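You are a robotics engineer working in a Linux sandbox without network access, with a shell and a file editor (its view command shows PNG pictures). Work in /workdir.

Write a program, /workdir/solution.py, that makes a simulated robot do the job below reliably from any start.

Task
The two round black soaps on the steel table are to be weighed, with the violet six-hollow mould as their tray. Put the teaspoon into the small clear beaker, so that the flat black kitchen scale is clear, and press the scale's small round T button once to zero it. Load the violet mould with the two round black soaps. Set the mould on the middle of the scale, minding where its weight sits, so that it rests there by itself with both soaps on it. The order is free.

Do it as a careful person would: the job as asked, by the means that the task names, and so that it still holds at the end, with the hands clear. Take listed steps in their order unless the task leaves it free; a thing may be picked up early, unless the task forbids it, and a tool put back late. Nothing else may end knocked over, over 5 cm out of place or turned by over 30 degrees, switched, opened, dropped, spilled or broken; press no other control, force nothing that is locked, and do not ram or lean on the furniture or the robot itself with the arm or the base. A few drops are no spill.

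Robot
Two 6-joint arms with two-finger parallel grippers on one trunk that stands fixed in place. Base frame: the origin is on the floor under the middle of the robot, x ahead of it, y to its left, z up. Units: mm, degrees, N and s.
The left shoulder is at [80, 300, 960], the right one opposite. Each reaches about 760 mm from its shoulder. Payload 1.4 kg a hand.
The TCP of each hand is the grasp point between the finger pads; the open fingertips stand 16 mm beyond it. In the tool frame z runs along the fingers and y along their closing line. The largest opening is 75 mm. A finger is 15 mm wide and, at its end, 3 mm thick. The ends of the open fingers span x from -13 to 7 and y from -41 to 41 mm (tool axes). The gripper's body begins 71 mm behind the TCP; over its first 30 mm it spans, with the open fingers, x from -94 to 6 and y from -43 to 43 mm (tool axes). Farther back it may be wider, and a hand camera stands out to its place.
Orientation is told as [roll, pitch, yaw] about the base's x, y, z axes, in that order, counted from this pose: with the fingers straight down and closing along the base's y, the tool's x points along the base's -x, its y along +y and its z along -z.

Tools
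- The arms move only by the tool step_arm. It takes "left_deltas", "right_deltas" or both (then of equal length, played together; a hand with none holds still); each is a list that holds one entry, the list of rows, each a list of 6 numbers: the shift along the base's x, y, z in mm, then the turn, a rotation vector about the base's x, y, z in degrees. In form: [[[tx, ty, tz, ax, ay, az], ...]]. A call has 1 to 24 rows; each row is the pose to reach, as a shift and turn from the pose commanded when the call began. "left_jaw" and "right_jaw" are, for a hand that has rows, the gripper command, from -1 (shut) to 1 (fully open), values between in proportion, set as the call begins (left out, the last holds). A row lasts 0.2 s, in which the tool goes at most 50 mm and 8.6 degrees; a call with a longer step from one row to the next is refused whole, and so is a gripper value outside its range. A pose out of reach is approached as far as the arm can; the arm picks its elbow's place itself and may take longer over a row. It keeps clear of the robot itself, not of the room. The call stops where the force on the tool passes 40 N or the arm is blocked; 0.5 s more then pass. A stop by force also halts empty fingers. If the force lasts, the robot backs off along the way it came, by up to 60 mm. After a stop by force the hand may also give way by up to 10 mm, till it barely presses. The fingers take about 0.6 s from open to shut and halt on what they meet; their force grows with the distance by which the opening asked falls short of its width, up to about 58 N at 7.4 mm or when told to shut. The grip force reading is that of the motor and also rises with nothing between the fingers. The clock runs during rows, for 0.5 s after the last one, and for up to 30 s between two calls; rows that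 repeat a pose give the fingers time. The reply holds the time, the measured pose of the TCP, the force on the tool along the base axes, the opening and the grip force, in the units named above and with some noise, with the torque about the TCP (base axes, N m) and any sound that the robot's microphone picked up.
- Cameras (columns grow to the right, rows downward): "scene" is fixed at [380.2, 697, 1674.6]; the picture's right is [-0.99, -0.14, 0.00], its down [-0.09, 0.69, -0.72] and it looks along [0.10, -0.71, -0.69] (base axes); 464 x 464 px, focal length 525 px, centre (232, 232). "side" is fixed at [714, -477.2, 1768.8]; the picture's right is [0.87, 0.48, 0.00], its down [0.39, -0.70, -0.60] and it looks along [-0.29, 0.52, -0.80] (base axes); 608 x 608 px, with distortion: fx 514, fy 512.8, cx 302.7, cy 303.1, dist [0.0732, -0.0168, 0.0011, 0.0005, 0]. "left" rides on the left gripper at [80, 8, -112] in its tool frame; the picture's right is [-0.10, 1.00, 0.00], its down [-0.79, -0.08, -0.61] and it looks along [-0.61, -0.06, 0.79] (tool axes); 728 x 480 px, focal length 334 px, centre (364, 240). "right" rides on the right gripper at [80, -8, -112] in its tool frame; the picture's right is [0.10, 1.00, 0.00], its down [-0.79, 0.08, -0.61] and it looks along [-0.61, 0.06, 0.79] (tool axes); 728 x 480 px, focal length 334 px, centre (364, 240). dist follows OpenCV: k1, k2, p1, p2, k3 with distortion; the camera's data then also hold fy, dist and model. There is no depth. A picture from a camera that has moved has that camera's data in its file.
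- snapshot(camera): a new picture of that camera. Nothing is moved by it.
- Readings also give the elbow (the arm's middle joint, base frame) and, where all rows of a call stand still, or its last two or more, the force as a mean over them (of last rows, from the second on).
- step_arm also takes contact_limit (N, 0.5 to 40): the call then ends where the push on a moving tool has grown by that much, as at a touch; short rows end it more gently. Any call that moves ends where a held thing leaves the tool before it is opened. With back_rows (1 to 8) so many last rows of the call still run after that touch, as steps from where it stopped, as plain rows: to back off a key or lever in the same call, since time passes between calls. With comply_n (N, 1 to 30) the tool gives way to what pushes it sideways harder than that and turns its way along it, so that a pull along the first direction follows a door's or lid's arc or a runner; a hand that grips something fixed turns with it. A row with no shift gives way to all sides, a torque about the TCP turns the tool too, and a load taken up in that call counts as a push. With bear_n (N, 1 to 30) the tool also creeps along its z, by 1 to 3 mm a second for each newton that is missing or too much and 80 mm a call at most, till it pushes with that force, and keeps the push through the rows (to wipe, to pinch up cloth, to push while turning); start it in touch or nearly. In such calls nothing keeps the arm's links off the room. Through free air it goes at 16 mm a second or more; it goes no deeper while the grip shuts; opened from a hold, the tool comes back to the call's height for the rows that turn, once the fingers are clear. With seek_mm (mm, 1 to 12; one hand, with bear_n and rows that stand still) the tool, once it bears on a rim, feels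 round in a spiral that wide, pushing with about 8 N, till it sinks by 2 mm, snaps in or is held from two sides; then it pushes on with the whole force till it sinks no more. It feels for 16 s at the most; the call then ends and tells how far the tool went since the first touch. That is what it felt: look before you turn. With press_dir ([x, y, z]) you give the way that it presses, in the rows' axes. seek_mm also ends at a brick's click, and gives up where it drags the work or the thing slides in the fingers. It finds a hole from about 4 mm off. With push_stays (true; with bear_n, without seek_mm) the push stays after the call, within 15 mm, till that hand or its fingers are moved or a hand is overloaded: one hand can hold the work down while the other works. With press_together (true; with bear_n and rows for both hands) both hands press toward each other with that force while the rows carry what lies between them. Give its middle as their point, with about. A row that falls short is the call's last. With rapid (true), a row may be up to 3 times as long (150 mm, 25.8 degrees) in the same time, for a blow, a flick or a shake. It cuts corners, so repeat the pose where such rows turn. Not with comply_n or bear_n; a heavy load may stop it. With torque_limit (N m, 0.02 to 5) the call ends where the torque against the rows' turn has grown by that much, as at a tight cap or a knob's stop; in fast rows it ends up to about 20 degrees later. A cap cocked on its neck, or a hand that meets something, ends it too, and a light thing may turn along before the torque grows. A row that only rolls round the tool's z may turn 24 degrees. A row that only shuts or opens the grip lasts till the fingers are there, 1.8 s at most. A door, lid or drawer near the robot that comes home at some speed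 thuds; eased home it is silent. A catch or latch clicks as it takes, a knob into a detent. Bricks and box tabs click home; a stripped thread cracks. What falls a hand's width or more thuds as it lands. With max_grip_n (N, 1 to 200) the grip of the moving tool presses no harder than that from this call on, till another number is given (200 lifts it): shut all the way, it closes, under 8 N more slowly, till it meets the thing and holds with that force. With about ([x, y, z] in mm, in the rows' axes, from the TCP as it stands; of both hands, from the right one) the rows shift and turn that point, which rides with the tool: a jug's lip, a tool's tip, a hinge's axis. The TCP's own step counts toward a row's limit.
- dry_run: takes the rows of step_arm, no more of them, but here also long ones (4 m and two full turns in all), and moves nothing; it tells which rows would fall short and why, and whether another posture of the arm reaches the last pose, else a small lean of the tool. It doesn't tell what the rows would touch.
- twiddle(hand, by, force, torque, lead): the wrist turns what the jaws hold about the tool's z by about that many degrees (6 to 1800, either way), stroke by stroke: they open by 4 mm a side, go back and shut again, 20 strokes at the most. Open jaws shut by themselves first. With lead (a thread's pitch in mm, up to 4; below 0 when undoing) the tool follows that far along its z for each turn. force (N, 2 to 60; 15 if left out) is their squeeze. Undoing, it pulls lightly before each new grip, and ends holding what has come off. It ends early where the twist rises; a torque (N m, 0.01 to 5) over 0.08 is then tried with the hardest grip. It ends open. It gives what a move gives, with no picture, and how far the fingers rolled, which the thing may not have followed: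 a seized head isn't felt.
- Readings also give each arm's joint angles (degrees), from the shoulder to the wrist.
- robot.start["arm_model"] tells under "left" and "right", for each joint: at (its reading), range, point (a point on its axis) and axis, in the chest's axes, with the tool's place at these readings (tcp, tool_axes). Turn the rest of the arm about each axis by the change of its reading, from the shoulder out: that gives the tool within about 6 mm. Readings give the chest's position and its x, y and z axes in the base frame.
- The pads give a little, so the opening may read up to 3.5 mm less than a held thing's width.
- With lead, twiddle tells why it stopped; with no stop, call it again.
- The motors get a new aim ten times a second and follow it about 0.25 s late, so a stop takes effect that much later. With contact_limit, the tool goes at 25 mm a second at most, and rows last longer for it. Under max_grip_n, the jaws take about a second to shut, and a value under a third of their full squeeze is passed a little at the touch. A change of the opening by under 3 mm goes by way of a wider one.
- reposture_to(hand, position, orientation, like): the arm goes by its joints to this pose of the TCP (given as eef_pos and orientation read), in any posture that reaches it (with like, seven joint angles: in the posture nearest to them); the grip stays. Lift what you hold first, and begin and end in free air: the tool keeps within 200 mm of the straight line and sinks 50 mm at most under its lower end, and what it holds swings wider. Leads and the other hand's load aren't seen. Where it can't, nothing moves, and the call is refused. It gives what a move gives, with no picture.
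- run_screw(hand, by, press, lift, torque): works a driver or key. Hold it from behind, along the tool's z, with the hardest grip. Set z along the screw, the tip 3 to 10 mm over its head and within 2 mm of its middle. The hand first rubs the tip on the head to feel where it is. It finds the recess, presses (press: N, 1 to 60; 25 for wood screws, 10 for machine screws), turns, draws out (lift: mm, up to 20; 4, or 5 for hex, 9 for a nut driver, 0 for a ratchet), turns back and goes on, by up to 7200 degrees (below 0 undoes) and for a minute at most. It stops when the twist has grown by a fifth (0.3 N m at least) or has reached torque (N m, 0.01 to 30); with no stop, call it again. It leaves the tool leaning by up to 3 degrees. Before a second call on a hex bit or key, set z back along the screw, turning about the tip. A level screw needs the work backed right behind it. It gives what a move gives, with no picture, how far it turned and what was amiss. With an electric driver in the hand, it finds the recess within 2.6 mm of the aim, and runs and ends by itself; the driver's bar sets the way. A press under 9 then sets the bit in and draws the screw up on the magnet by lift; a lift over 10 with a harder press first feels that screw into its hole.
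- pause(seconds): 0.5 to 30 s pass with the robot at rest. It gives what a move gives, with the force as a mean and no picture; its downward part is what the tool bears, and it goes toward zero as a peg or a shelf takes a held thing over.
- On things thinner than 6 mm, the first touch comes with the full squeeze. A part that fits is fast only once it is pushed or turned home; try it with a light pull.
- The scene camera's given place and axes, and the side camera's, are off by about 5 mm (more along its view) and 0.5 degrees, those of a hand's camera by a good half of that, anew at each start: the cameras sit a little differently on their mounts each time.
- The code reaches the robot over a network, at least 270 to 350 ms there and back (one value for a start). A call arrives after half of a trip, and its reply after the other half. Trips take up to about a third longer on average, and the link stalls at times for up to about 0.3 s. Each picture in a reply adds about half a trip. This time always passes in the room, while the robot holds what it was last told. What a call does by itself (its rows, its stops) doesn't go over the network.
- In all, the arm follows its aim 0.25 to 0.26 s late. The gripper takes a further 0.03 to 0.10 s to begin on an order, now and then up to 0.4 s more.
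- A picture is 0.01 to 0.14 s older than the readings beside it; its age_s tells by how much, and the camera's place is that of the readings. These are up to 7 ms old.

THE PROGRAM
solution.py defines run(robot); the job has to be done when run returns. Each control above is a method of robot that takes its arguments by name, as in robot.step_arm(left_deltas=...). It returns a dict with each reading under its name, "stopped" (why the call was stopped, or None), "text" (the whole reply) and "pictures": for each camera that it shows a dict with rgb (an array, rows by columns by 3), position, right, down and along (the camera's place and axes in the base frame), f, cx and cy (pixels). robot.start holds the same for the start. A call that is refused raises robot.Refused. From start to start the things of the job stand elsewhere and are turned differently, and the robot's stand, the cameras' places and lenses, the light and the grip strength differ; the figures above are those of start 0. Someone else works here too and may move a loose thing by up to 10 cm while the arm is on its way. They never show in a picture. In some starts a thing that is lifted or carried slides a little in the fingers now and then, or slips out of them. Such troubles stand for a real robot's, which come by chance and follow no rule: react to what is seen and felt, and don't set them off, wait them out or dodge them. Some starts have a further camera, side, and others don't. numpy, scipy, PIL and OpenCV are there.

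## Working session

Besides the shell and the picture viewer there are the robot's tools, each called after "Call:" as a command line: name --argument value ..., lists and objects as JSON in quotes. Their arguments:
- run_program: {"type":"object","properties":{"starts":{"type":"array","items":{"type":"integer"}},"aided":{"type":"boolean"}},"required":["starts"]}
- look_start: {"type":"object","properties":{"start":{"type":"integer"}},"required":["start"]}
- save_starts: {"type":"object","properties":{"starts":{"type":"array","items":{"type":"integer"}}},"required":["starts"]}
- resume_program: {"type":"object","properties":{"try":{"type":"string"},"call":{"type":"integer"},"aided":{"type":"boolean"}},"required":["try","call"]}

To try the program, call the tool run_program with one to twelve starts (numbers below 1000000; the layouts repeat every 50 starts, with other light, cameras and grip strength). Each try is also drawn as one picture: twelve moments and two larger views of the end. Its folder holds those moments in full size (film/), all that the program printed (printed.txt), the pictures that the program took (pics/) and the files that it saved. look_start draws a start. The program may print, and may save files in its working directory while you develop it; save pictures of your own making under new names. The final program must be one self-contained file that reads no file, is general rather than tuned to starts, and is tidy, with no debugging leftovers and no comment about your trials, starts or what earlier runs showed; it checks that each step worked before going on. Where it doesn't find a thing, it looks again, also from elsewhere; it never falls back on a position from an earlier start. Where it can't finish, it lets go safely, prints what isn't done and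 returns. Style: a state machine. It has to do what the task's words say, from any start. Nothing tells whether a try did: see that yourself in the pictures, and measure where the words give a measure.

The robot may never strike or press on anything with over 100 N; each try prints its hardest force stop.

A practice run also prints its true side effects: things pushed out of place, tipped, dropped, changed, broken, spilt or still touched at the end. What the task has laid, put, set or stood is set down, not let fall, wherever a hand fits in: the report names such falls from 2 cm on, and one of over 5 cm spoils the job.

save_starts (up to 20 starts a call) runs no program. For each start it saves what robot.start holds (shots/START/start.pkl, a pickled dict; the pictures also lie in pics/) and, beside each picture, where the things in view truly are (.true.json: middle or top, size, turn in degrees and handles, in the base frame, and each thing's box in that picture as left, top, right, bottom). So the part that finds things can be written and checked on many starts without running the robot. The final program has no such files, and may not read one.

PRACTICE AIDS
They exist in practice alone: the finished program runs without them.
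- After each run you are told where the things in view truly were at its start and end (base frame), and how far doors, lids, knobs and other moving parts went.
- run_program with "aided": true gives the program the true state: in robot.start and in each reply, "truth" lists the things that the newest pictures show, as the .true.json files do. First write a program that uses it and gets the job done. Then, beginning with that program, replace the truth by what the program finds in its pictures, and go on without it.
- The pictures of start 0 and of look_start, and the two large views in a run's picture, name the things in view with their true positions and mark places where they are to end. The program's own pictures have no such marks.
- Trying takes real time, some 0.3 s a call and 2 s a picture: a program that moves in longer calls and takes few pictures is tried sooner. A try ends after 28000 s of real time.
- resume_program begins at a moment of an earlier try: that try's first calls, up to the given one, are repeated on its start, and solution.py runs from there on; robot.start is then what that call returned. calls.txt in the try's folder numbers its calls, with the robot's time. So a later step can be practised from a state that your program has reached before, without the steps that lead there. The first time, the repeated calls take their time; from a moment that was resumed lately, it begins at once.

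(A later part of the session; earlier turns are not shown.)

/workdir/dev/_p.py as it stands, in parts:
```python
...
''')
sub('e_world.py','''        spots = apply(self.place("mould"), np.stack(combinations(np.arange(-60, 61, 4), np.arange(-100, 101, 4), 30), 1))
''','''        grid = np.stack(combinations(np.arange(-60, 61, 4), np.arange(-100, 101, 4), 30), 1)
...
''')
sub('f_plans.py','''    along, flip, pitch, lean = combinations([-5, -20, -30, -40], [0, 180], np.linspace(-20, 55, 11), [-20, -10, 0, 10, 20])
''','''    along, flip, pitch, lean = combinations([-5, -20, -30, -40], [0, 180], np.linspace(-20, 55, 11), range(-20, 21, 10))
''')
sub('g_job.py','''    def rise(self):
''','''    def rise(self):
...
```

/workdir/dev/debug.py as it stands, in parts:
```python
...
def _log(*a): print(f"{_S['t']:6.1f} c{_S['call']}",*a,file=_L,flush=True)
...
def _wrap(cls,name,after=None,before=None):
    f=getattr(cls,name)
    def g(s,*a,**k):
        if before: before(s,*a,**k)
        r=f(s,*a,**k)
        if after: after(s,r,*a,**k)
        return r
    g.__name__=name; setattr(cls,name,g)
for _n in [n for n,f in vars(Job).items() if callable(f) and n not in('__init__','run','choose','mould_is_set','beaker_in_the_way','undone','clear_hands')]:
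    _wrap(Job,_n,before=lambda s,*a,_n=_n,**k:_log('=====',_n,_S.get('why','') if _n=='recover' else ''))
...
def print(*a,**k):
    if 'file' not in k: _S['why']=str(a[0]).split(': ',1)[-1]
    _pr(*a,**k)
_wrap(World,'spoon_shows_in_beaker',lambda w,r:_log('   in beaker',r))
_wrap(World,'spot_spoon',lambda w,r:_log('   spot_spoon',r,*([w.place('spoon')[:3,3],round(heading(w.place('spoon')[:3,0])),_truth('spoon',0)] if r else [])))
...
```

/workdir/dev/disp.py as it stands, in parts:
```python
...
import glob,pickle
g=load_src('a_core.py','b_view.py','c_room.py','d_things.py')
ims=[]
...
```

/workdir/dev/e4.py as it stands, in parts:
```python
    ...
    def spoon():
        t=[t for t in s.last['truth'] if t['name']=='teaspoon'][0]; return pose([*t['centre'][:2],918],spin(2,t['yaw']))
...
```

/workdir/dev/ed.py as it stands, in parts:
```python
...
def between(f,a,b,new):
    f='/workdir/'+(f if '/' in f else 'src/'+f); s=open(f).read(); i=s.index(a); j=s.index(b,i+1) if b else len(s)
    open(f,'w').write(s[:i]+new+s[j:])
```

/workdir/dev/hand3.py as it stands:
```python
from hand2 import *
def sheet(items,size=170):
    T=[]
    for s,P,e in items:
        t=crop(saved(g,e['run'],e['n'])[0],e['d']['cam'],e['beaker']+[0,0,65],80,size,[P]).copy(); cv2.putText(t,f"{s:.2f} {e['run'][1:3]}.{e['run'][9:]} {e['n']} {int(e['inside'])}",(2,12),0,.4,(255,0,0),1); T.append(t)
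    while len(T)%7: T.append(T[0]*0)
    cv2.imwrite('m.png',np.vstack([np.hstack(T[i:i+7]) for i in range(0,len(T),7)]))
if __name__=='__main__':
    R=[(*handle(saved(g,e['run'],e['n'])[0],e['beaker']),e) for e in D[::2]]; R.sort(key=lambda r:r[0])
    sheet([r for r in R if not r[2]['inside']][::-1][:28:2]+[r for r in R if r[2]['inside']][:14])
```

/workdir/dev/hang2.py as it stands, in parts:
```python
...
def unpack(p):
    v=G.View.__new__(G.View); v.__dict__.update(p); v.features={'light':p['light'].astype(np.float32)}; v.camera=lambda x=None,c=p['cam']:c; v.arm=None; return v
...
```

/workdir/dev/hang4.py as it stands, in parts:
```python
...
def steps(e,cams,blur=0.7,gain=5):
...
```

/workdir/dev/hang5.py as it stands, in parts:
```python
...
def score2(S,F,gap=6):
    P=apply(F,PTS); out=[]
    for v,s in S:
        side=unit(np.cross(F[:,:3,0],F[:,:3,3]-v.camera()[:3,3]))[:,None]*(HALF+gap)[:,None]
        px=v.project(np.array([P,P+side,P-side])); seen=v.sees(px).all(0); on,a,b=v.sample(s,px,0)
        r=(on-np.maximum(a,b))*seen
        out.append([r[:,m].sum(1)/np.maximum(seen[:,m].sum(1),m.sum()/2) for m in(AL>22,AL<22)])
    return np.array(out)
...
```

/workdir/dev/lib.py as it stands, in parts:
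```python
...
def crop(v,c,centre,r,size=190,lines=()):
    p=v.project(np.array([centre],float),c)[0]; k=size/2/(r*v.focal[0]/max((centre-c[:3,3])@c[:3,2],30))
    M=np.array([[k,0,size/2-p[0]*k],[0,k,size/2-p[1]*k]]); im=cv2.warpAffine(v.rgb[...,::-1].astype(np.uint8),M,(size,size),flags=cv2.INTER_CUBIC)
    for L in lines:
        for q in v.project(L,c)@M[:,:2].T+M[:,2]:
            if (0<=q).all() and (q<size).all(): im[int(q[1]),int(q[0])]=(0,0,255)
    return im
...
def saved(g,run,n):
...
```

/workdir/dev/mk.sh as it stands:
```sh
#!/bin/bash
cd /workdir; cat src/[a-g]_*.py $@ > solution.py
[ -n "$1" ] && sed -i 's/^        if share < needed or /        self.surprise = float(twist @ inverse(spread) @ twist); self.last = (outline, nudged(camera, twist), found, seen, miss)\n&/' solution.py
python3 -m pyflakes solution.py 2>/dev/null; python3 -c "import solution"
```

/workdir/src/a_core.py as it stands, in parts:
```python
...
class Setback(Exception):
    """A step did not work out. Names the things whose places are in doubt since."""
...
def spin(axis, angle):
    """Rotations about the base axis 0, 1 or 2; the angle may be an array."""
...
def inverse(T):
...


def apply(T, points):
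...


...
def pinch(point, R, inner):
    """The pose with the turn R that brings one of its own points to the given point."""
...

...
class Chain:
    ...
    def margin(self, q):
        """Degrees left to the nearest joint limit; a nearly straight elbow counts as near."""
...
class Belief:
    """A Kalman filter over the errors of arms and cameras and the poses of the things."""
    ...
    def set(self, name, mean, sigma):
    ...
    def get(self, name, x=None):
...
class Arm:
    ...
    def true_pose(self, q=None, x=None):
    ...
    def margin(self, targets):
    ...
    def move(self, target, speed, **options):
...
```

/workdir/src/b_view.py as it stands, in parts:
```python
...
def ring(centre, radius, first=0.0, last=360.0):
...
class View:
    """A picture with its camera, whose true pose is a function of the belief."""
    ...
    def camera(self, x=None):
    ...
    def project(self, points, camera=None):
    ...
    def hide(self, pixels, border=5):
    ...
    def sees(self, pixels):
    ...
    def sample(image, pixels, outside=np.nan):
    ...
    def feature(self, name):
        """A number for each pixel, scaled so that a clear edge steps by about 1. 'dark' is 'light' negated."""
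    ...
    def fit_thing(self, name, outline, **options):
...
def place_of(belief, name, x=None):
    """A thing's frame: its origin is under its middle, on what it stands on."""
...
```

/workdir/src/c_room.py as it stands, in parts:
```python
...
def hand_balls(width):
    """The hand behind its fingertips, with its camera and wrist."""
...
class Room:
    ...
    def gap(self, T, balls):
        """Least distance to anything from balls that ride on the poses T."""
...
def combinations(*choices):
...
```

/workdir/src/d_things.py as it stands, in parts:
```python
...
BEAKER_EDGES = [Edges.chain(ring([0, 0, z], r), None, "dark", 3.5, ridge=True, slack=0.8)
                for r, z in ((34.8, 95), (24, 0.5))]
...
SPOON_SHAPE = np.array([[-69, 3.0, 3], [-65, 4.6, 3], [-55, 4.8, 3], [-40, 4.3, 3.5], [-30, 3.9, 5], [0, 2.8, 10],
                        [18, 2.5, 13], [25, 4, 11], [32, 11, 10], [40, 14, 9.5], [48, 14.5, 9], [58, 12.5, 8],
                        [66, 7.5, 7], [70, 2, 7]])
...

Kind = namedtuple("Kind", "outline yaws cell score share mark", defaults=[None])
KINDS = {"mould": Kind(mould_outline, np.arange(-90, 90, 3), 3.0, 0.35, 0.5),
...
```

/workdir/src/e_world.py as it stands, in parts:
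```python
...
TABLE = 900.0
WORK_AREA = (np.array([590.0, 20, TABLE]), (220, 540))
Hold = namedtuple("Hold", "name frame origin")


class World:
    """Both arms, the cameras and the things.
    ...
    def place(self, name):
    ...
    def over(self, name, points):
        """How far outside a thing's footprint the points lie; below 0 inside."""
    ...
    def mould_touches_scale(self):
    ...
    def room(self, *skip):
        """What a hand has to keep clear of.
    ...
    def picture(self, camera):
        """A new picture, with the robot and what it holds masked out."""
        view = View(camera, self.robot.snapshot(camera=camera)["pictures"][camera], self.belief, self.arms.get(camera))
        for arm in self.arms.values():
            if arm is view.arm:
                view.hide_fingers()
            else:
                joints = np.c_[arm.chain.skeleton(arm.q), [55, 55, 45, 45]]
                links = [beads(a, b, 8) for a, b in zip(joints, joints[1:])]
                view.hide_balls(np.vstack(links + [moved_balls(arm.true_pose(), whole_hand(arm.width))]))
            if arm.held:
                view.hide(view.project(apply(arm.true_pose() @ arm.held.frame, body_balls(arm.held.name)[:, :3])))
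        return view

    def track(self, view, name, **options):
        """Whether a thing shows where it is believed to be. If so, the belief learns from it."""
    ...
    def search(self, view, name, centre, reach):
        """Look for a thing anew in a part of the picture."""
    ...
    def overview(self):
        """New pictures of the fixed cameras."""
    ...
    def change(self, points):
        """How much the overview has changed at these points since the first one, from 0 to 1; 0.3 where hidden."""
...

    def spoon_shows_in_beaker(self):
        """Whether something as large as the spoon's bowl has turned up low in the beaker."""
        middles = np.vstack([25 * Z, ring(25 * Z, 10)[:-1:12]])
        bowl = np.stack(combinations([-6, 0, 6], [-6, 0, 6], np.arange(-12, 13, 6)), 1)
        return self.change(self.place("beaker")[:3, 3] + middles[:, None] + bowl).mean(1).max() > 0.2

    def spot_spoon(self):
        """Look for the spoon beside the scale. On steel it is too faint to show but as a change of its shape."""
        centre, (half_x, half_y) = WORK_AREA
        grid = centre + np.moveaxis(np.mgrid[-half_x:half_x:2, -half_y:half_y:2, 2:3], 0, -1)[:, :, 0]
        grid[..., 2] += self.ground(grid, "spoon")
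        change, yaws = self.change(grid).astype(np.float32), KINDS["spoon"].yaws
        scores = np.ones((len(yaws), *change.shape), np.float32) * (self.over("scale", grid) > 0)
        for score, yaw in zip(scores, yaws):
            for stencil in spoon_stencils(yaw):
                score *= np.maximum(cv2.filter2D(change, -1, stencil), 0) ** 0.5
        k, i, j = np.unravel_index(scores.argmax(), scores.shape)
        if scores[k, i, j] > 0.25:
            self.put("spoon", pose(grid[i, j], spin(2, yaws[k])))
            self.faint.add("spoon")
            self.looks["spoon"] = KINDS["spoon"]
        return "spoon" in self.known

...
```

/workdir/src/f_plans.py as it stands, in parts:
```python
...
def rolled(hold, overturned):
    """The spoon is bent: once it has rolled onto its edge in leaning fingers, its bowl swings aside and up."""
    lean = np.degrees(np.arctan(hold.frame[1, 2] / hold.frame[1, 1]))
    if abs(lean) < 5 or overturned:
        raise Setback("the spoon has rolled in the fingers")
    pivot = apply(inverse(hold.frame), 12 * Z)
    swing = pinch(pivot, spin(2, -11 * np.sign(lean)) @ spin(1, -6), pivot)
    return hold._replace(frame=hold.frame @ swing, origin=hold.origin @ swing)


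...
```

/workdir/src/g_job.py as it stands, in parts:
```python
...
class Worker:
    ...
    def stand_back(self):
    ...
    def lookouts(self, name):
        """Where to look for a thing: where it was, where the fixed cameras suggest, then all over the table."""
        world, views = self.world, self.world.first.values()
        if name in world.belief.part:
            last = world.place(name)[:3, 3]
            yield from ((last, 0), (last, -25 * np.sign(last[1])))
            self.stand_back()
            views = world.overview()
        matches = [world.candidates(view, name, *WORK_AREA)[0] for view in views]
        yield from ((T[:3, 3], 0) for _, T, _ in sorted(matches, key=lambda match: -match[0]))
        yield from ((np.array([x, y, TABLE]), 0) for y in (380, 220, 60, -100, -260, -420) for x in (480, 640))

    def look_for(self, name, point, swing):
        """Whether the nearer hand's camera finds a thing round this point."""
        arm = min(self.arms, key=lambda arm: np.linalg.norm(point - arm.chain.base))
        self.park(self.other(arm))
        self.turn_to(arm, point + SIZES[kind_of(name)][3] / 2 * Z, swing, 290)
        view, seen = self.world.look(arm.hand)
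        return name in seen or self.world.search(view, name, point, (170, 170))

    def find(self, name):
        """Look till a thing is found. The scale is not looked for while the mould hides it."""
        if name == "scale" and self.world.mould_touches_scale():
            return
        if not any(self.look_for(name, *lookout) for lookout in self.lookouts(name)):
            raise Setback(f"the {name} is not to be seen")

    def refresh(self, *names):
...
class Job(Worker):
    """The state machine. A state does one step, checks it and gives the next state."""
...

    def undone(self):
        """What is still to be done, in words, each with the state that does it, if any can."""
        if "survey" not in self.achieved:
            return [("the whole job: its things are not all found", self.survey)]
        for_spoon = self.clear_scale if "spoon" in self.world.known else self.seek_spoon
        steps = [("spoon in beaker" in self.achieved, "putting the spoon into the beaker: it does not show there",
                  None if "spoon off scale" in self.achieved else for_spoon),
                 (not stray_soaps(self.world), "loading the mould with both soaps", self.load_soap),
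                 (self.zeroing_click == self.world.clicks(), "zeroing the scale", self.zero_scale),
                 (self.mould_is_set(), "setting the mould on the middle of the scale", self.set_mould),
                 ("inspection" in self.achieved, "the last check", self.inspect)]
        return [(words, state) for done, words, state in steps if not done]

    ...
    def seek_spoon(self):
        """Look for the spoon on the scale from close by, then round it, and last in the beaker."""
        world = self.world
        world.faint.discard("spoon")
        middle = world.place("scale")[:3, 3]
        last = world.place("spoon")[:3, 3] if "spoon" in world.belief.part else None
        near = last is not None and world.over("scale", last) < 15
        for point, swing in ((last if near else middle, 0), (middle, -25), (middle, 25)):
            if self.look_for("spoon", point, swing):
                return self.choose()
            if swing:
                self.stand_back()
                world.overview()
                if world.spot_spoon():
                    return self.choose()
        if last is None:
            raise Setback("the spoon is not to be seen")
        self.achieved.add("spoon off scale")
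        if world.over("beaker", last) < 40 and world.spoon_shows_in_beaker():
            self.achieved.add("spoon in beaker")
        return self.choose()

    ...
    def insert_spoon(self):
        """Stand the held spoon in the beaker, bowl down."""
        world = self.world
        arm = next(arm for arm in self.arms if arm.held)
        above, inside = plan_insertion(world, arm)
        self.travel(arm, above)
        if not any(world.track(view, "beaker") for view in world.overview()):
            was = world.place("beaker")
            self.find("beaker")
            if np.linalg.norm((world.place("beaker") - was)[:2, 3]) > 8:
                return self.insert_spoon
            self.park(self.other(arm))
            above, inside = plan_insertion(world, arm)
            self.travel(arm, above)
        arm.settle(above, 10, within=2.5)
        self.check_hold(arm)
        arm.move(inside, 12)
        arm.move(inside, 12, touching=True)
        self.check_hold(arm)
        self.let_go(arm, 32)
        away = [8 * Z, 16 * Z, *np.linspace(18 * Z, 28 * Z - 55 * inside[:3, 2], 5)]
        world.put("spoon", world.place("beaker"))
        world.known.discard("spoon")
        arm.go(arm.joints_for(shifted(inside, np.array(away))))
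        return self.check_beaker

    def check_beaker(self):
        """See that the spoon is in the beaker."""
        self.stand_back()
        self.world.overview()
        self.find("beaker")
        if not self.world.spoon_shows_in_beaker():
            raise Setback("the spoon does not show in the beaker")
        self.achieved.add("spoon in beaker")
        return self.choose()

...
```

View /workdir/dev/m.png

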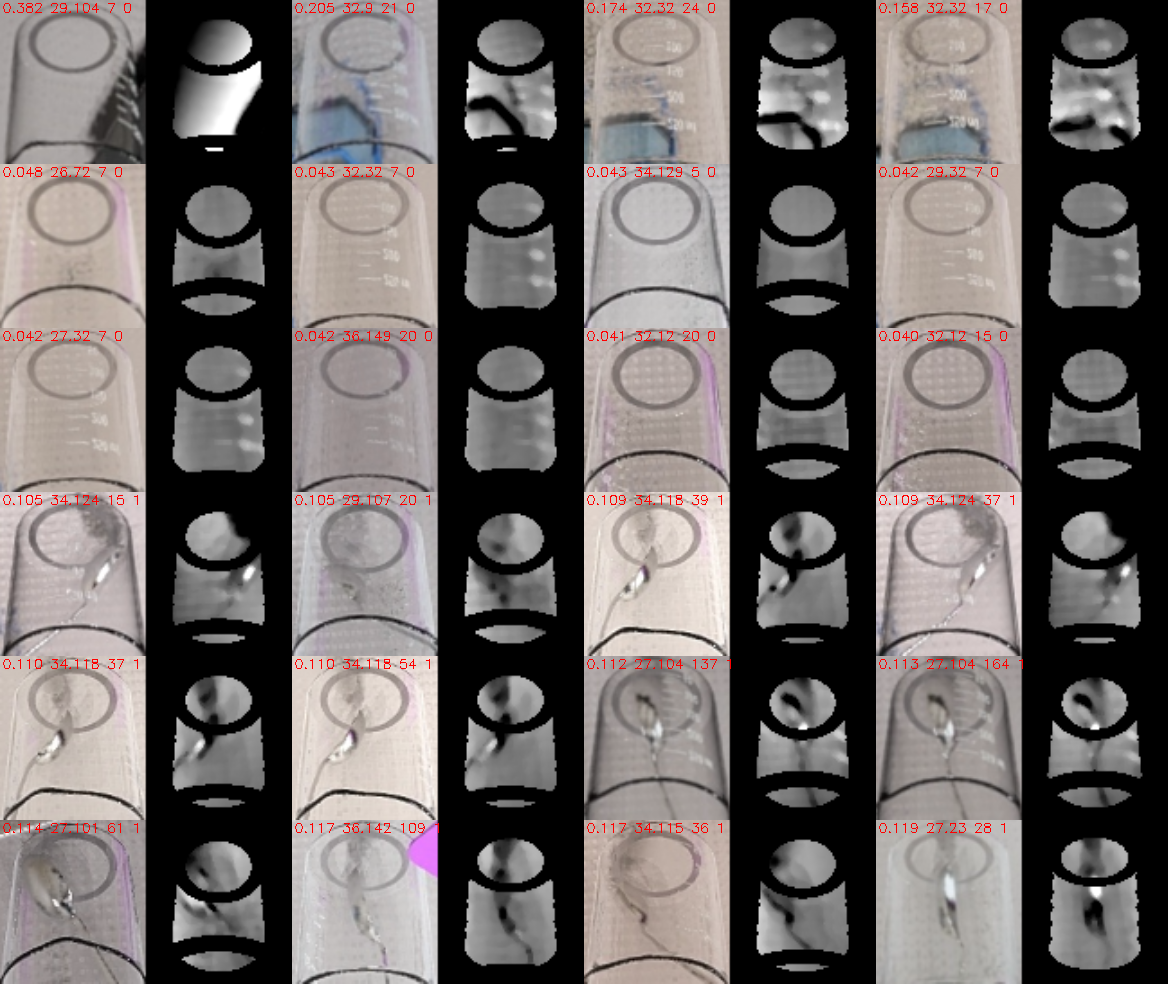

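```bash
cd /workdir/dev; cat > hand6.py <<'E'
from hand3 import *
def blob(v,b,top=30,half=22,q=4,blur=1.5,foot=(19.5,28.5),stat='range',step=10):
    points=np.vstack([ring(b+z*Z,r) for z in range(0,top+1,step) for r in range(2,half+1,2)]); eye=v.camera()[:3,3]
    behind=eye+(points-eye)*(b[2]-eye[2])/(points-eye)[:,2:]; r0=np.linalg.norm(behind-b,axis=1)
    px=v.project(points); ok=v.sees(px)&((r0<foot[0])|(r0>foot[1]))
    f=v.sample(cv2.medianBlur(v.feature('light'),5),px)[ok]
    return np.ptp(np.percentile(f,[q,100-q])) if stat=='range' else f.std()
def fail():
    import json
    c=json.load(open(glob.glob('/workdir/runs/040_start238/pics/065_*.json')[0])); c['rgb']=cv2.imread(glob.glob('/workdir/runs/040_start238/pics/065_*.png')[0])[...,::-1]
    b=Belief(); b.set('table',900,[.01]); v=View('x',c,b); b.set('x',0,[20,20,10,4,4,4]); v.arm=None
    e=[x for x in D if x['run']=='041_start238' and x['state']=='check_beaker'][0]; b.set('beaker',[*(e['beaker'][:2]+[-19,-11]),0,0,0,0],[.01]*6)
    print('fit',v.fit_thing('beaker',BEAKER_EDGES,coarse=True,reach=12,needed=.4),b.get('x')); return v,place_of(b,'beaker')[:3,3]
if __name__=='__main__':
    V=[saved(g,e['run'],e['n'])[0] for e in D]; ins=np.array([e['inside'] for e in D]); F=fail()
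    cv2.imwrite('m.png',crop(F[0],F[0].camera(),F[1]+40*Z,110,400,[ring(F[1],24),ring(F[1]+95*Z,35)]))
    for kw in(dict(top=0),dict(top=10),dict(top=20),dict(),dict(top=40),dict(stat='std'),dict(stat='std',top=20),dict(q=2),dict(q=7),dict(half=18),dict(half=26),dict(foot=(18,30)),dict(foot=(17,31))):
        S=np.array([blob(v,e['beaker'],**kw) for v,e in zip(V,D)])
        print(kw,'in',np.percentile(S[ins],[0,2,5,10,50]).round(3).tolist(),'out',np.percentile(S[~ins],[50,90]).round(3).tolist(),np.sort(S[~ins])[-6:].astype(float).round(3).tolist(),'F %.3f'%blob(*F,**kw),flush=True)
E
time python3 hand6.py
```

```text
Traceback (most recent call last):
  File "/workdir/dev/hand6.py", line 15, in <module>
    V=[saved(g,e['run'],e['n'])[0] for e in D]; ins=np.array([e['inside'] for e in D]); F=fail()
                                                                                          ~~~~^^
  File "/workdir/dev/hand6.py", line 10, in fail
    c=json.load(open(glob.glob('/workdir/runs/040_start238/pics/065_*.json')[0])); c['rgb']=cv2.imread(glob.glob('/workdir/runs/040_start238/pics/065_*.png')[0])[...,::-1]
                     ~~~~~~~~~~~~~~~~~~~~~~~~~~~~~~~~~~~~~~~~~~~~~~~~~~~~~~~^^^
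IndexError: list index out of range

real	0m1.680s
user	0m1.195s
sys	0m0.686s
```

View /workdir/dev/m.png

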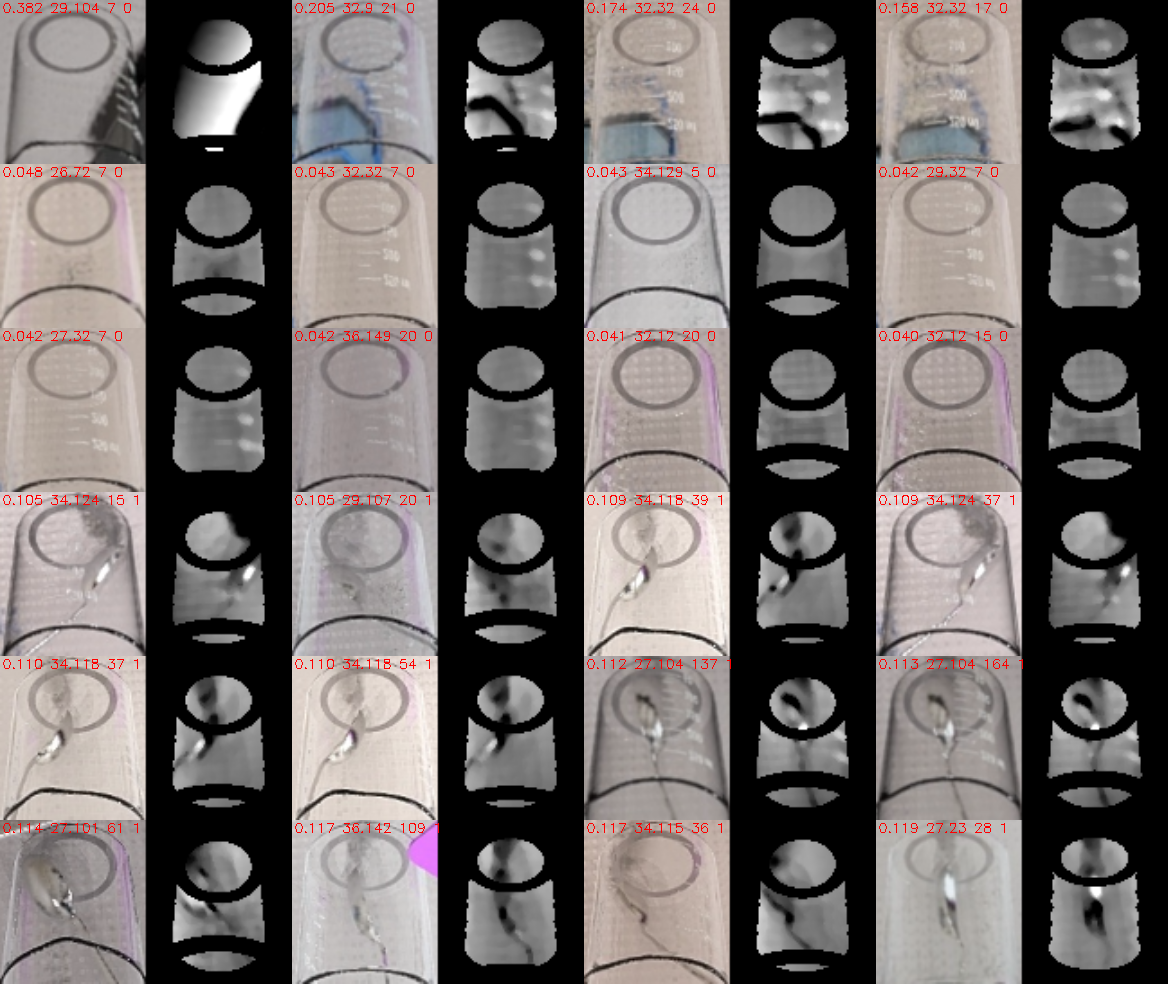

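```bash
cd /workdir/dev; N=$(ls /workdir/runs/040_start238/pics | grep -E '^06[5-9]_left.png' | head -1 | cut -c1-3); echo $N; sed -i "s/065_/${N}_/g" hand6.py; time python3 hand6.py
```

```text
066
fit True [ 2.2 -2.7 -0.6  1.  -0.3 -1.1]
{'top': 0} in [0.171, 0.184, 0.212, 0.24, 0.373] out [0.034, 0.05] [0.061, 0.064, 0.067, 0.071, 0.091, 0.108] F 0.053
{'top': 10} in [0.181, 0.192, 0.23, 0.269, 0.401] out [0.035, 0.051] [0.061, 0.065, 0.068, 0.07, 0.097, 0.14] F 0.048
{'top': 20} in [0.188, 0.225, 0.241, 0.278, 0.403] out [0.046, 0.068] [0.073, 0.074, 0.074, 0.101, 0.15, 0.173] F 0.047
{} in [0.212, 0.227, 0.255, 0.284, 0.406] out [0.063, 0.091] [0.099, 0.101, 0.102, 0.169, 0.193, 0.194] F 0.046
{'top': 40} in [0.211, 0.237, 0.261, 0.283, 0.403] out [0.065, 0.113] [0.138, 0.176, 0.195, 0.201, 0.208, 0.287] F 0.050
{'stat': 'std'} in [0.071, 0.074, 0.076, 0.079, 0.128] out [0.017, 0.026] [0.042, 0.048, 0.05, 0.053, 0.056, 0.064] F 0.014
{'stat': 'std', 'top': 20} in [0.067, 0.07, 0.073, 0.08, 0.123] out [0.013, 0.019] [0.021, 0.021, 0.023, 0.031, 0.038, 0.044] F 0.013
{'q': 2} in [0.258, 0.278, 0.298, 0.322, 0.477] out [0.072, 0.111] [0.118, 0.155, 0.157, 0.222, 0.224, 0.226] F 0.055
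{'q': 7} in [0.176, 0.194, 0.212, 0.234, 0.357] out [0.05, 0.077] [0.083, 0.085, 0.086, 0.132, 0.156, 0.162] F 0.040
{'half': 18} in [0.199, 0.219, 0.243, 0.277, 0.402] out [0.058, 0.085] [0.093, 0.095, 0.097, 0.159, 0.189, 0.199] F 0.046
{'half': 26} in [0.218, 0.233, 0.256, 0.286, 0.413] out [0.068, 0.098] [0.107, 0.107, 0.109, 0.19, 0.191, 0.193] F 0.050
{'foot': (18, 30)} in [0.19, 0.225, 0.254, 0.276, 0.407] out [0.062, 0.091] [0.101, 0.103, 0.104, 0.176, 0.197, 0.198] F 0.047
{'foot': (17, 31)} in [0.185, 0.219, 0.253, 0.273, 0.404] out [0.061, 0.093] [0.102, 0.104, 0.106, 0.182, 0.199, 0.199] F 0.047
real	0m8.915s
user	0m8.132s
sys	0m0.979s
```

```bash
cd /workdir/dev; cat > hang7.py <<'E'
from hang5 import *
def mk(e,cams):
    w=World.__new__(World); w.fixed={c:unpack(e['views'][c][0]) for c in cams if c in e['views']}; w.first={c:unpack(e['views'][c][1]) for c in cams if c in e['views']}; return w
def simple(w,e,F,mode):
    along=np.r_[-66:21:6,36:63:5]; half,height=(np.interp(along,SPOON_SHAPE[:,0],c) for c in SPOON_SHAPE.T[1:])
    spine=np.c_[along,0*along,height-2]
    ch=w.change(apply(F,np.vstack([spine+(half[:,None]+6)*d for d in(0*Y,Y,-Y,Z,-Z)]))).reshape(len(F),5,-1)
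    if mode==0: r=ch[:,0]-ch[:,1:].mean(1)
    else: r=ch[:,0]-np.minimum(ch[:,1:3].max(1),ch[:,3:].max(1))
    return (r[:,along>22].mean(1)+r[:,along<22].mean(1))/2
def hyp(e):
    sw,asd=combinations(np.arange(-45,46,3),np.arange(-12,13,3))
    return e['hand']@pinch(12*Z,spin(1,sw)@spin(2,asd),12*Z)@e['frame']
for cams in(('scene','side'),('scene',)):
  Ws=[mk(e,cams) for e in H]; Ss=[steps(e,cams) for e in H]
  for mode in(0,1,'view'):
    out=[]
    for true in(0,-35,25):
        R=[]
        for e,w,S in zip(H,Ws,Ss):
            e=dict(e,frame=pinch(12*Z,spin(1,true),12*Z)@e['frame']); F=hyp(e); s=score2(S,F).mean((0,1)) if mode=='view' else simple(w,e,F,mode); k=s.argmax(); bw=apply(F,[48,0,7]); b0=apply(e['hand']@e['frame'],[48,0,7])
            near=np.linalg.norm((bw-b0)[:,:2],axis=1)<16
            R.append((s[k]-s[near].max(),np.linalg.norm((bw[k]-e['bowl'])[:2]),np.linalg.norm((b0-e['bowl'])[:2])))
        R=np.array(R)
        if not true: print(cams,mode,'FAIL',R[-1].round(2).tolist(),'others',R[:-1][np.argsort(-R[:-1,0])][:5].round(2).tolist())
        else: R=R[:-1]; print('     ',true,[(t,round((R[:,0]>t).mean(),2),int(((R[:,0]>t)&(R[:,1]>20)).sum())) for t in(.12,.16,.2,.25)])
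E
time python3 hang7.py | sed 's/np.float64//g'
```

```text
('scene', 'side') 0 FAIL [0.26, 14.87, 53.87] others [[0.24, 17.34, 23.27], [0.15, 11.14, 18.62], [0.14, 27.49, 6.44], [0.08, 37.03, 5.25], [0.08, 41.19, 6.1]]
      -35 [(0.12, (0.9), 0), (0.16, (0.85), 0), (0.2, (0.85), 0), (0.25, (0.74), 0)]
      25 [(0.12, (0.76), 0), (0.16, (0.75), 0), (0.2, (0.68), 0), (0.25, (0.51), 0)]
('scene', 'side') 1 FAIL [0.36, 14.87, 53.87] others [[0.24, 17.34, 23.27], [0.19, 41.19, 6.1], [0.18, 45.75, 6.44], [0.17, 11.53, 18.62], [0.08, 31.34, 2.68]]
      -35 [(0.12, (0.93), 2), (0.16, (0.87), 1), (0.2, (0.82), 1), (0.25, (0.74), 1)]
      25 [(0.12, (0.79), 1), (0.16, (0.68), 0), (0.2, (0.65), 0), (0.25, (0.6), 0)]
('scene', 'side') view FAIL [0.41, 14.87, 53.87] others [[0.22, 11.84, 18.62], [0.15, 42.56, 6.1], [0.11, 9.51, 23.27], [0.06, 46.26, 11.33], [0.05, 24.63, 7.94]]
      -35 [(0.12, (0.85), 1), (0.16, (0.82), 1), (0.2, (0.75), 0), (0.25, (0.69), 0)]
      25 [(0.12, (0.79), 1), (0.16, (0.76), 1), (0.2, (0.71), 1), (0.25, (0.65), 1)]
('scene',) 0 FAIL [0.33, 22.01, 53.87] others [[0.25, 17.34, 23.27], [0.15, 46.96, 3.07], [0.12, 21.41, 5.25], [0.09, 11.96, 9.8], [0.08, 41.19, 6.1]]
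      -35 [(0.12, (0.78), 1), (0.16, (0.76), 1), (0.2, (0.74), 1), (0.25, (0.65), 1)]
      25 [(0.12, (0.62), 2), (0.16, (0.62), 2), (0.2, (0.54), 2), (0.25, (0.44), 1)]
('scene',) 1 FAIL [0.41, 22.01, 53.87] others [[0.26, 17.34, 23.27], [0.2, 21.41, 5.25], [0.19, 41.19, 6.1], [0.15, 50.11, 3.07], [0.1, 14.52, 3.51]]
      -35 [(0.12, (0.82), 3), (0.16, (0.81), 3), (0.2, (0.76), 3), (0.25, (0.69), 2)]
      25 [(0.12, (0.72), 3), (0.16, (0.63), 2), (0.2, (0.57), 2), (0.25, (0.51), 1)]
('scene',) view FAIL [0.34, 18.72, 53.87] others [[0.25, 17.34, 23.27], [0.15, 42.56, 6.1], [0.1, 24.63, 7.94], [0.08, 23.98, 9.72], [0.06, 46.26, 11.33]]
      -35 [(0.12, (0.79), 3), (0.16, (0.76), 3), (0.2, (0.71), 3), (0.25, (0.65), 3)]
      25 [(0.12, (0.74), 2), (0.16, (0.63), 2), (0.2, (0.57), 2), (0.25, (0.51), 1)]
real	0m8.881s
user	0m7.423s
sys	0m1.635s
```

```bash
cd /workdir/dev; ./p <<'E'
sub('d_things.py','''Kind = namedtuple(''','''def spoon_lines():
    """Points along the spoon, as many on its bowl as on its handle, and then along four lines just outside it."""
    along = np.r_[-66:21:6, 36:65:2]
    half, height = (np.interp(along, SPOON_SHAPE[:, 0], column) for column in SPOON_SHAPE.T[1:])
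    return [np.c_[along, 0 * along, height - 2] + (half[:, None] + 6) * out for out in (0 * Y, Y, -Y, Z, -Z)]


Kind = namedtuple(''')
sub('e_world.py','''Hold = namedtuple("Hold", "name frame origin")
''','''

class Hold(namedtuple("Hold", "name frame origin")):
    """A held thing, its frame in the tool's, and its pose when the hand is back where it took it."""

    def swung(self, frame):
        return Hold(self.name, frame, self.origin @ inverse(self.frame) @ frame)
''','''WORK_AREA = (np.array([590.0, 20, TABLE]), (220, 540))
''','''WORK_AREA = (np.array([590.0, 20, TABLE]), (220, 540))
''',
'''        """A new picture, with the robot and what it holds masked out."""''','''        """A new picture, with the robot and what it holds masked out; the overview keeps the slim spoon."""''',
'''            if arm.held:
                view.hide(''','''            if arm.held and (view.arm or arm.held.name != "spoon"):
                view.hide(''',
'if scores[k, i, j] > 0.25:','if scores[k, i, j] > 0.2:')
between('e_world.py','    def spoon_shows_in_beaker','    def spot_spoon','''    def spoon_has_swung(self, arm):
        """Whether the overview shows that the held spoon has swung far round in the fingers. If so, the hold learns."""
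        swing, aside = combinations(np.arange(-45, 46, 3), np.arange(-12, 13, 3))
        frames, hand = pinch(12 * Z, spin(1, swing) @ spin(2, aside), 12 * Z) @ arm.held.frame, arm.true_pose()
        on, *around = (self.change(apply(hand @ frames, line)).mean(1) for line in spoon_lines())
        scores = on - np.mean(around, 0)
        strayed = np.linalg.norm(apply(hand @ (frames - arm.held.frame), [48, 0, 7])[:, :2], axis=1)
        if scores.max() < scores[strayed < 16].max() + 0.2:
            return False
        arm.held = arm.held.swung(frames[scores.argmax()])
        return True

    def spoon_shows_in_beaker(self, view):
        """Whether the beaker's bottom is no longer plain in a close view, and the overview has changed just over it."""
        foot = self.place("beaker")[:3, 3]
        pixels = view.project(np.vstack([ring(foot, radius) for radius in range(2, 19, 2)]))
        light = view.sample(cv2.medianBlur(view.feature("light"), 5), pixels, 0)
        middles = np.vstack([25 * Z, ring(25 * Z, 10)[:-1:12]])
        bowl = np.stack(combinations([-6, 0, 6], [-6, 0, 6], np.arange(-12, 13, 6)), 1)
        change = self.change(foot + middles[:, None] + bowl).mean(1).max()
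        return np.ptp(np.percentile(light, [4, 96])) > 0.125 and change > 0.2

''')
sub('f_plans.py','''    swing = pinch(pivot, spin(2, -11 * np.sign(lean)) @ spin(1, -6), pivot)
    return hold._replace(frame=hold.frame @ swing, origin=hold.origin @ swing)
''','''    return hold.swung(hold.frame @ pinch(pivot, spin(2, -11 * np.sign(lean)) @ spin(1, -6), pivot))
''')
sub('g_job.py','''        """Whether the nearer hand's camera finds a thing round this point."""''','''        """The picture in which the nearer hand's camera finds a thing round this point, or None."""''',
'''        return name in seen or self.world.search(view, name, point, (170, 170))
''','''        return view if name in seen or self.world.search(view, name, point, (170, 170)) else None
''',
'''        """Look till a thing is found. The scale is not looked for while the mould hides it."""
        if name == "scale" and self.world.mould_touches_scale():
            return
        if not any(self.look_for(name, *lookout) for lookout in self.lookouts(name)):
            raise Setback(f"the {name} is not to be seen")
''','''        """Look till a picture shows a thing, and give it. The scale is not looked for while the mould hides it."""
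        if name == "scale" and self.world.mould_touches_scale():
            return None
        for lookout in self.lookouts(name):
            view = self.look_for(name, *lookout)
            if view:
                return view
        raise Setback(f"the {name} is not to be seen")
''',
'''        for_spoon = self.clear_scale if "spoon" in self.world.known else self.seek_spoon
        steps = [("spoon in beaker" in self.achieved, "putting the spoon into the beaker: it does not show there",
                  None if "spoon off scale" in self.achieved else for_spoon),
''','''        steps = [("spoon in beaker" in self.achieved, "putting the spoon into the beaker: it does not show there",
                  None if "spoon off scale" in self.achieved else self.step_for_spoon()),
''',
'''    def undone(self):''','''    def step_for_spoon(self):
        world = self.world
        if "spoon" in world.known:
            return self.clear_scale
        lost_at_beaker = "spoon" in world.belief.part and world.over("beaker", world.place("spoon")[:3, 3]) < 40
        return self.check_beaker if lost_at_beaker else self.seek_spoon

    def undone(self):''',
'''"""Look for the spoon on the scale from close by, then round it, and last in the beaker."""''','''"""Look for the spoon on the scale from close by, and then round it."""''',
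'''        if world.over("beaker", last) < 40 and world.spoon_shows_in_beaker():
            self.achieved.add("spoon in beaker")
''','',
'''        if not any(world.track(view, "beaker") for view in world.overview()):
''','''        views = world.overview()
        if world.spoon_has_swung(arm):
            return self.insert_spoon
        if not any(world.track(view, "beaker") for view in views):
''',
'''        """See that the spoon is in the beaker."""
        self.stand_back()
        self.world.overview()
        self.find("beaker")
        if not self.world.spoon_shows_in_beaker():
            raise Setback("the spoon does not show in the beaker")
''','''        """See whether the spoon is in the beaker."""
        self.stand_back()
        self.world.overview()
        if not self.world.spoon_shows_in_beaker(self.find("beaker")):
            return self.seek_spoon
''')
E
sed -i "s/_wrap(World,'spoon_shows_in_beaker',lambda w,r:_log('   in beaker',r))/_wrap(World,'spoon_shows_in_beaker',lambda w,r,v:_log('   in beaker',r,'%.3f'%np.ptp(np.percentile(v.sample(cv2.medianBlur(v.feature('light'),5),v.project(np.vstack([ring(w.place('beaker')[:3,3],q) for q in range(2,19,2)])),0),[4,96]))))\n_wrap(World,'spoon_has_swung',lambda w,r,a:_log('   SWUNG' if r else '   not swung','bowl',apply(a.true_pose()@a.held.frame,[48,0,7]),[np.array(t['centre'])+48*unit(np.subtract(t['centre'],t['handles'][0])) for t in _S['truth'].get('teaspoon',[]) if 'handles' in t]))/; s/'run','choose',/'run','choose','step_for_spoon',/" debug.py
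sed -n 1,20p ../src/e_world.py; cat inject.py drops.py noside.py; cat lg.sh; cat sm.py
```

```text
built


# ---------------------------------------------------------------- the world as it is believed to be

TABLE = 900.0
WORK_AREA = (np.array([590.0, 20, TABLE]), (220, 540))


class Hold(namedtuple("Hold", "name frame origin")):
    """A held thing, its frame in the tool's, and its pose when the hand is back where it took it."""

    def swung(self, frame):
        return Hold(self.name, frame, self.origin @ inverse(self.frame) @ frame)


class World:
    """Both arms, the cameras and the things.

    Sets of things: known (its place is), faint (it shows only as a change in the overview),
    fallen (it may lie any way up) and as_fallen (no hand has laid it where it is)."""

import os
_rng=np.random.default_rng(int.from_bytes(os.urandom(4),'little')); _left=dict(DROPS); _step=Arm.step
def _drop(s,rows,**k):
    kind=s.held and kind_of(s.held.name)
    if kind and _left.get(kind,0)>0 and len(rows)>=9 and np.linalg.norm(rows[-1][:2])>(50 if kind!='mould' else 110) and 'jaw' not in k:
        _left[kind]-=1; n=max(int(len(rows)*_rng.uniform(*SPAN[kind])),1)
        r=_step(s,rows[:n],**k)
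        if r: return r
        _step(s,[rows[n-1]*0]*3,jaw=min(s.width+30,75)); _step(s,[np.zeros(6)]*3,jaw=min(s.width,75)); _log('   !! DROP',kind,n,len(rows))
        if kind=='mould' and _rng.random()<FAKE: s.clicks+=1; _log('   !! FAKECLICK')
        s.reply=dict(s.reply,stopped='the held thing left the tool'); return s.reply['stopped']
    return _step(s,rows,**k)
Arm.step=_drop

DROPS={"soap":1,"mould":2}; SPAN={"soap":(.6,1),"mould":(.1,1),"spoon":(.2,1)}; FAKE=.5

_ri=_R.__init__
def _init(s,r):
    _ri(s,r); s.start=dict(r.start); s.start['pictures']={k:v for k,v in r.start['pictures'].items() if k!='side'}
_R.__init__=_init
#!/bin/bash
# lg.sh run [from-pattern] [lines]: compact log
f=$(ls -d /workdir/runs/$1*/ | head -1)log.txt
awk -v p="${2:-.}" '$0~p{f=1} f' $f | sed -E 's/^ *([0-9]+)\.[0-9] c[0-9]+ +/\1 /; s/\. +/ /g; s/\[ +/[/g; s/ +/ /g' | awk '/ (ok|NO) /{ $1=""; printf " |%s",$0; next} {printf "\n%s",$0}' | sed -E 's/ [0-9]+\/([0-9]+)=0?/ n\1 /g; s/ err//g' | head -${3:-80} | cut -c1-260
import sys,glob,re
for d in sorted(glob.glob(f'/workdir/runs/{sys.argv[1]}_start*'),key=lambda s:int(s.split('start')[1])):
    L=open(d+'/log.txt').read().split('\n'); out=[]; last={}
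    for l in L:
        if 'PLAN' in l: out.append('P'+re.sub(r'[ ]','',l.split('lean')[1]).replace('skew0',''))
        m=re.search(r'([lr]) jaw 0 -> (\S+)',l)
        if m: out.append(m[1]+m[2])
        if '!!' in l: out.append(re.sub(r".*!! |None |heard: |[\[\]']",'',l)[:50])
        if 'recover' in l: out.append('<'+l.split('recover')[1].strip()[:45]+'>')
        m=re.search(r'held (\w+).* off \[(.*)\] yaw (\S+) (\S+) tilt (\S+) (\S+)',l)
        if m and m[5]!='None':
            t=abs(float(m[5])-float(m[6])); 
            if t>3.5 and abs(t-last.get(m[1],0))>2.5: out.append(f'{m[1]}~{t:.0f}'); last[m[1]]=t
        if 'Error' in l: out.append(l)
    print(d.split('start')[1],L[-2].split()[0],'s:',' '.join(out)[:int(sys.argv[2]) if len(sys.argv)>2 else 420])
```

```bash
cd /workdir/dev; cat > swing.py <<'E'

import os
_rng2=np.random.default_rng(int.from_bytes(os.urandom(4),'little')); _todo=[1]; _blind=[_rng2.random()<BLIND]; _last={}
_ps2=plan_spoon
def plan_spoon(w,*a):
    r=_ps2(w,*a); _last['direct']=bool(r) and r[4] is None; return r
def _swing(s,r,arm,name,*a,**k):
    if name=='spoon' and _todo and _last['direct']:
        _todo.pop(); T=arm.true_pose(); opts=[T@pinch(13*Z,spin(1,x),13*Z) for x in(-36,36)]
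        tilt=[np.degrees(np.arccos(-o[2,2])) for o in opts]; ok=[min(arm.margin(o),3)-0.05*t+min(s.world.room('spoon').gap(o,hand_balls(5)),2) for o,t in zip(opts,tilt)]; k=int(np.argmax(ok))
        _log('   !! SWING',(-36,36)[k],'blind' if _blind[0] else 'seeing')
        for f in(.33,.66,1): arm.move(T@pinch(13*Z,spin(1,(-36,36)[k]*f),13*Z),20,touching=True)
_wrap(Worker,'take',_swing)
_hs=World.spoon_has_swung
def _hs2(w,a):
    if _blind[0] and not _todo:
        _blind[0]=False; h=a.held; _hs(w,a); a.held=h; return False
    return _hs(w,a)
World.spoon_has_swung=_hs2
Job.load_soap=lambda s:None
E
echo 'BLIND=0.5' > blind.py; ./mk.sh dev/debug.py dev/blind.py dev/swing.py
```

```text
(no output)
```

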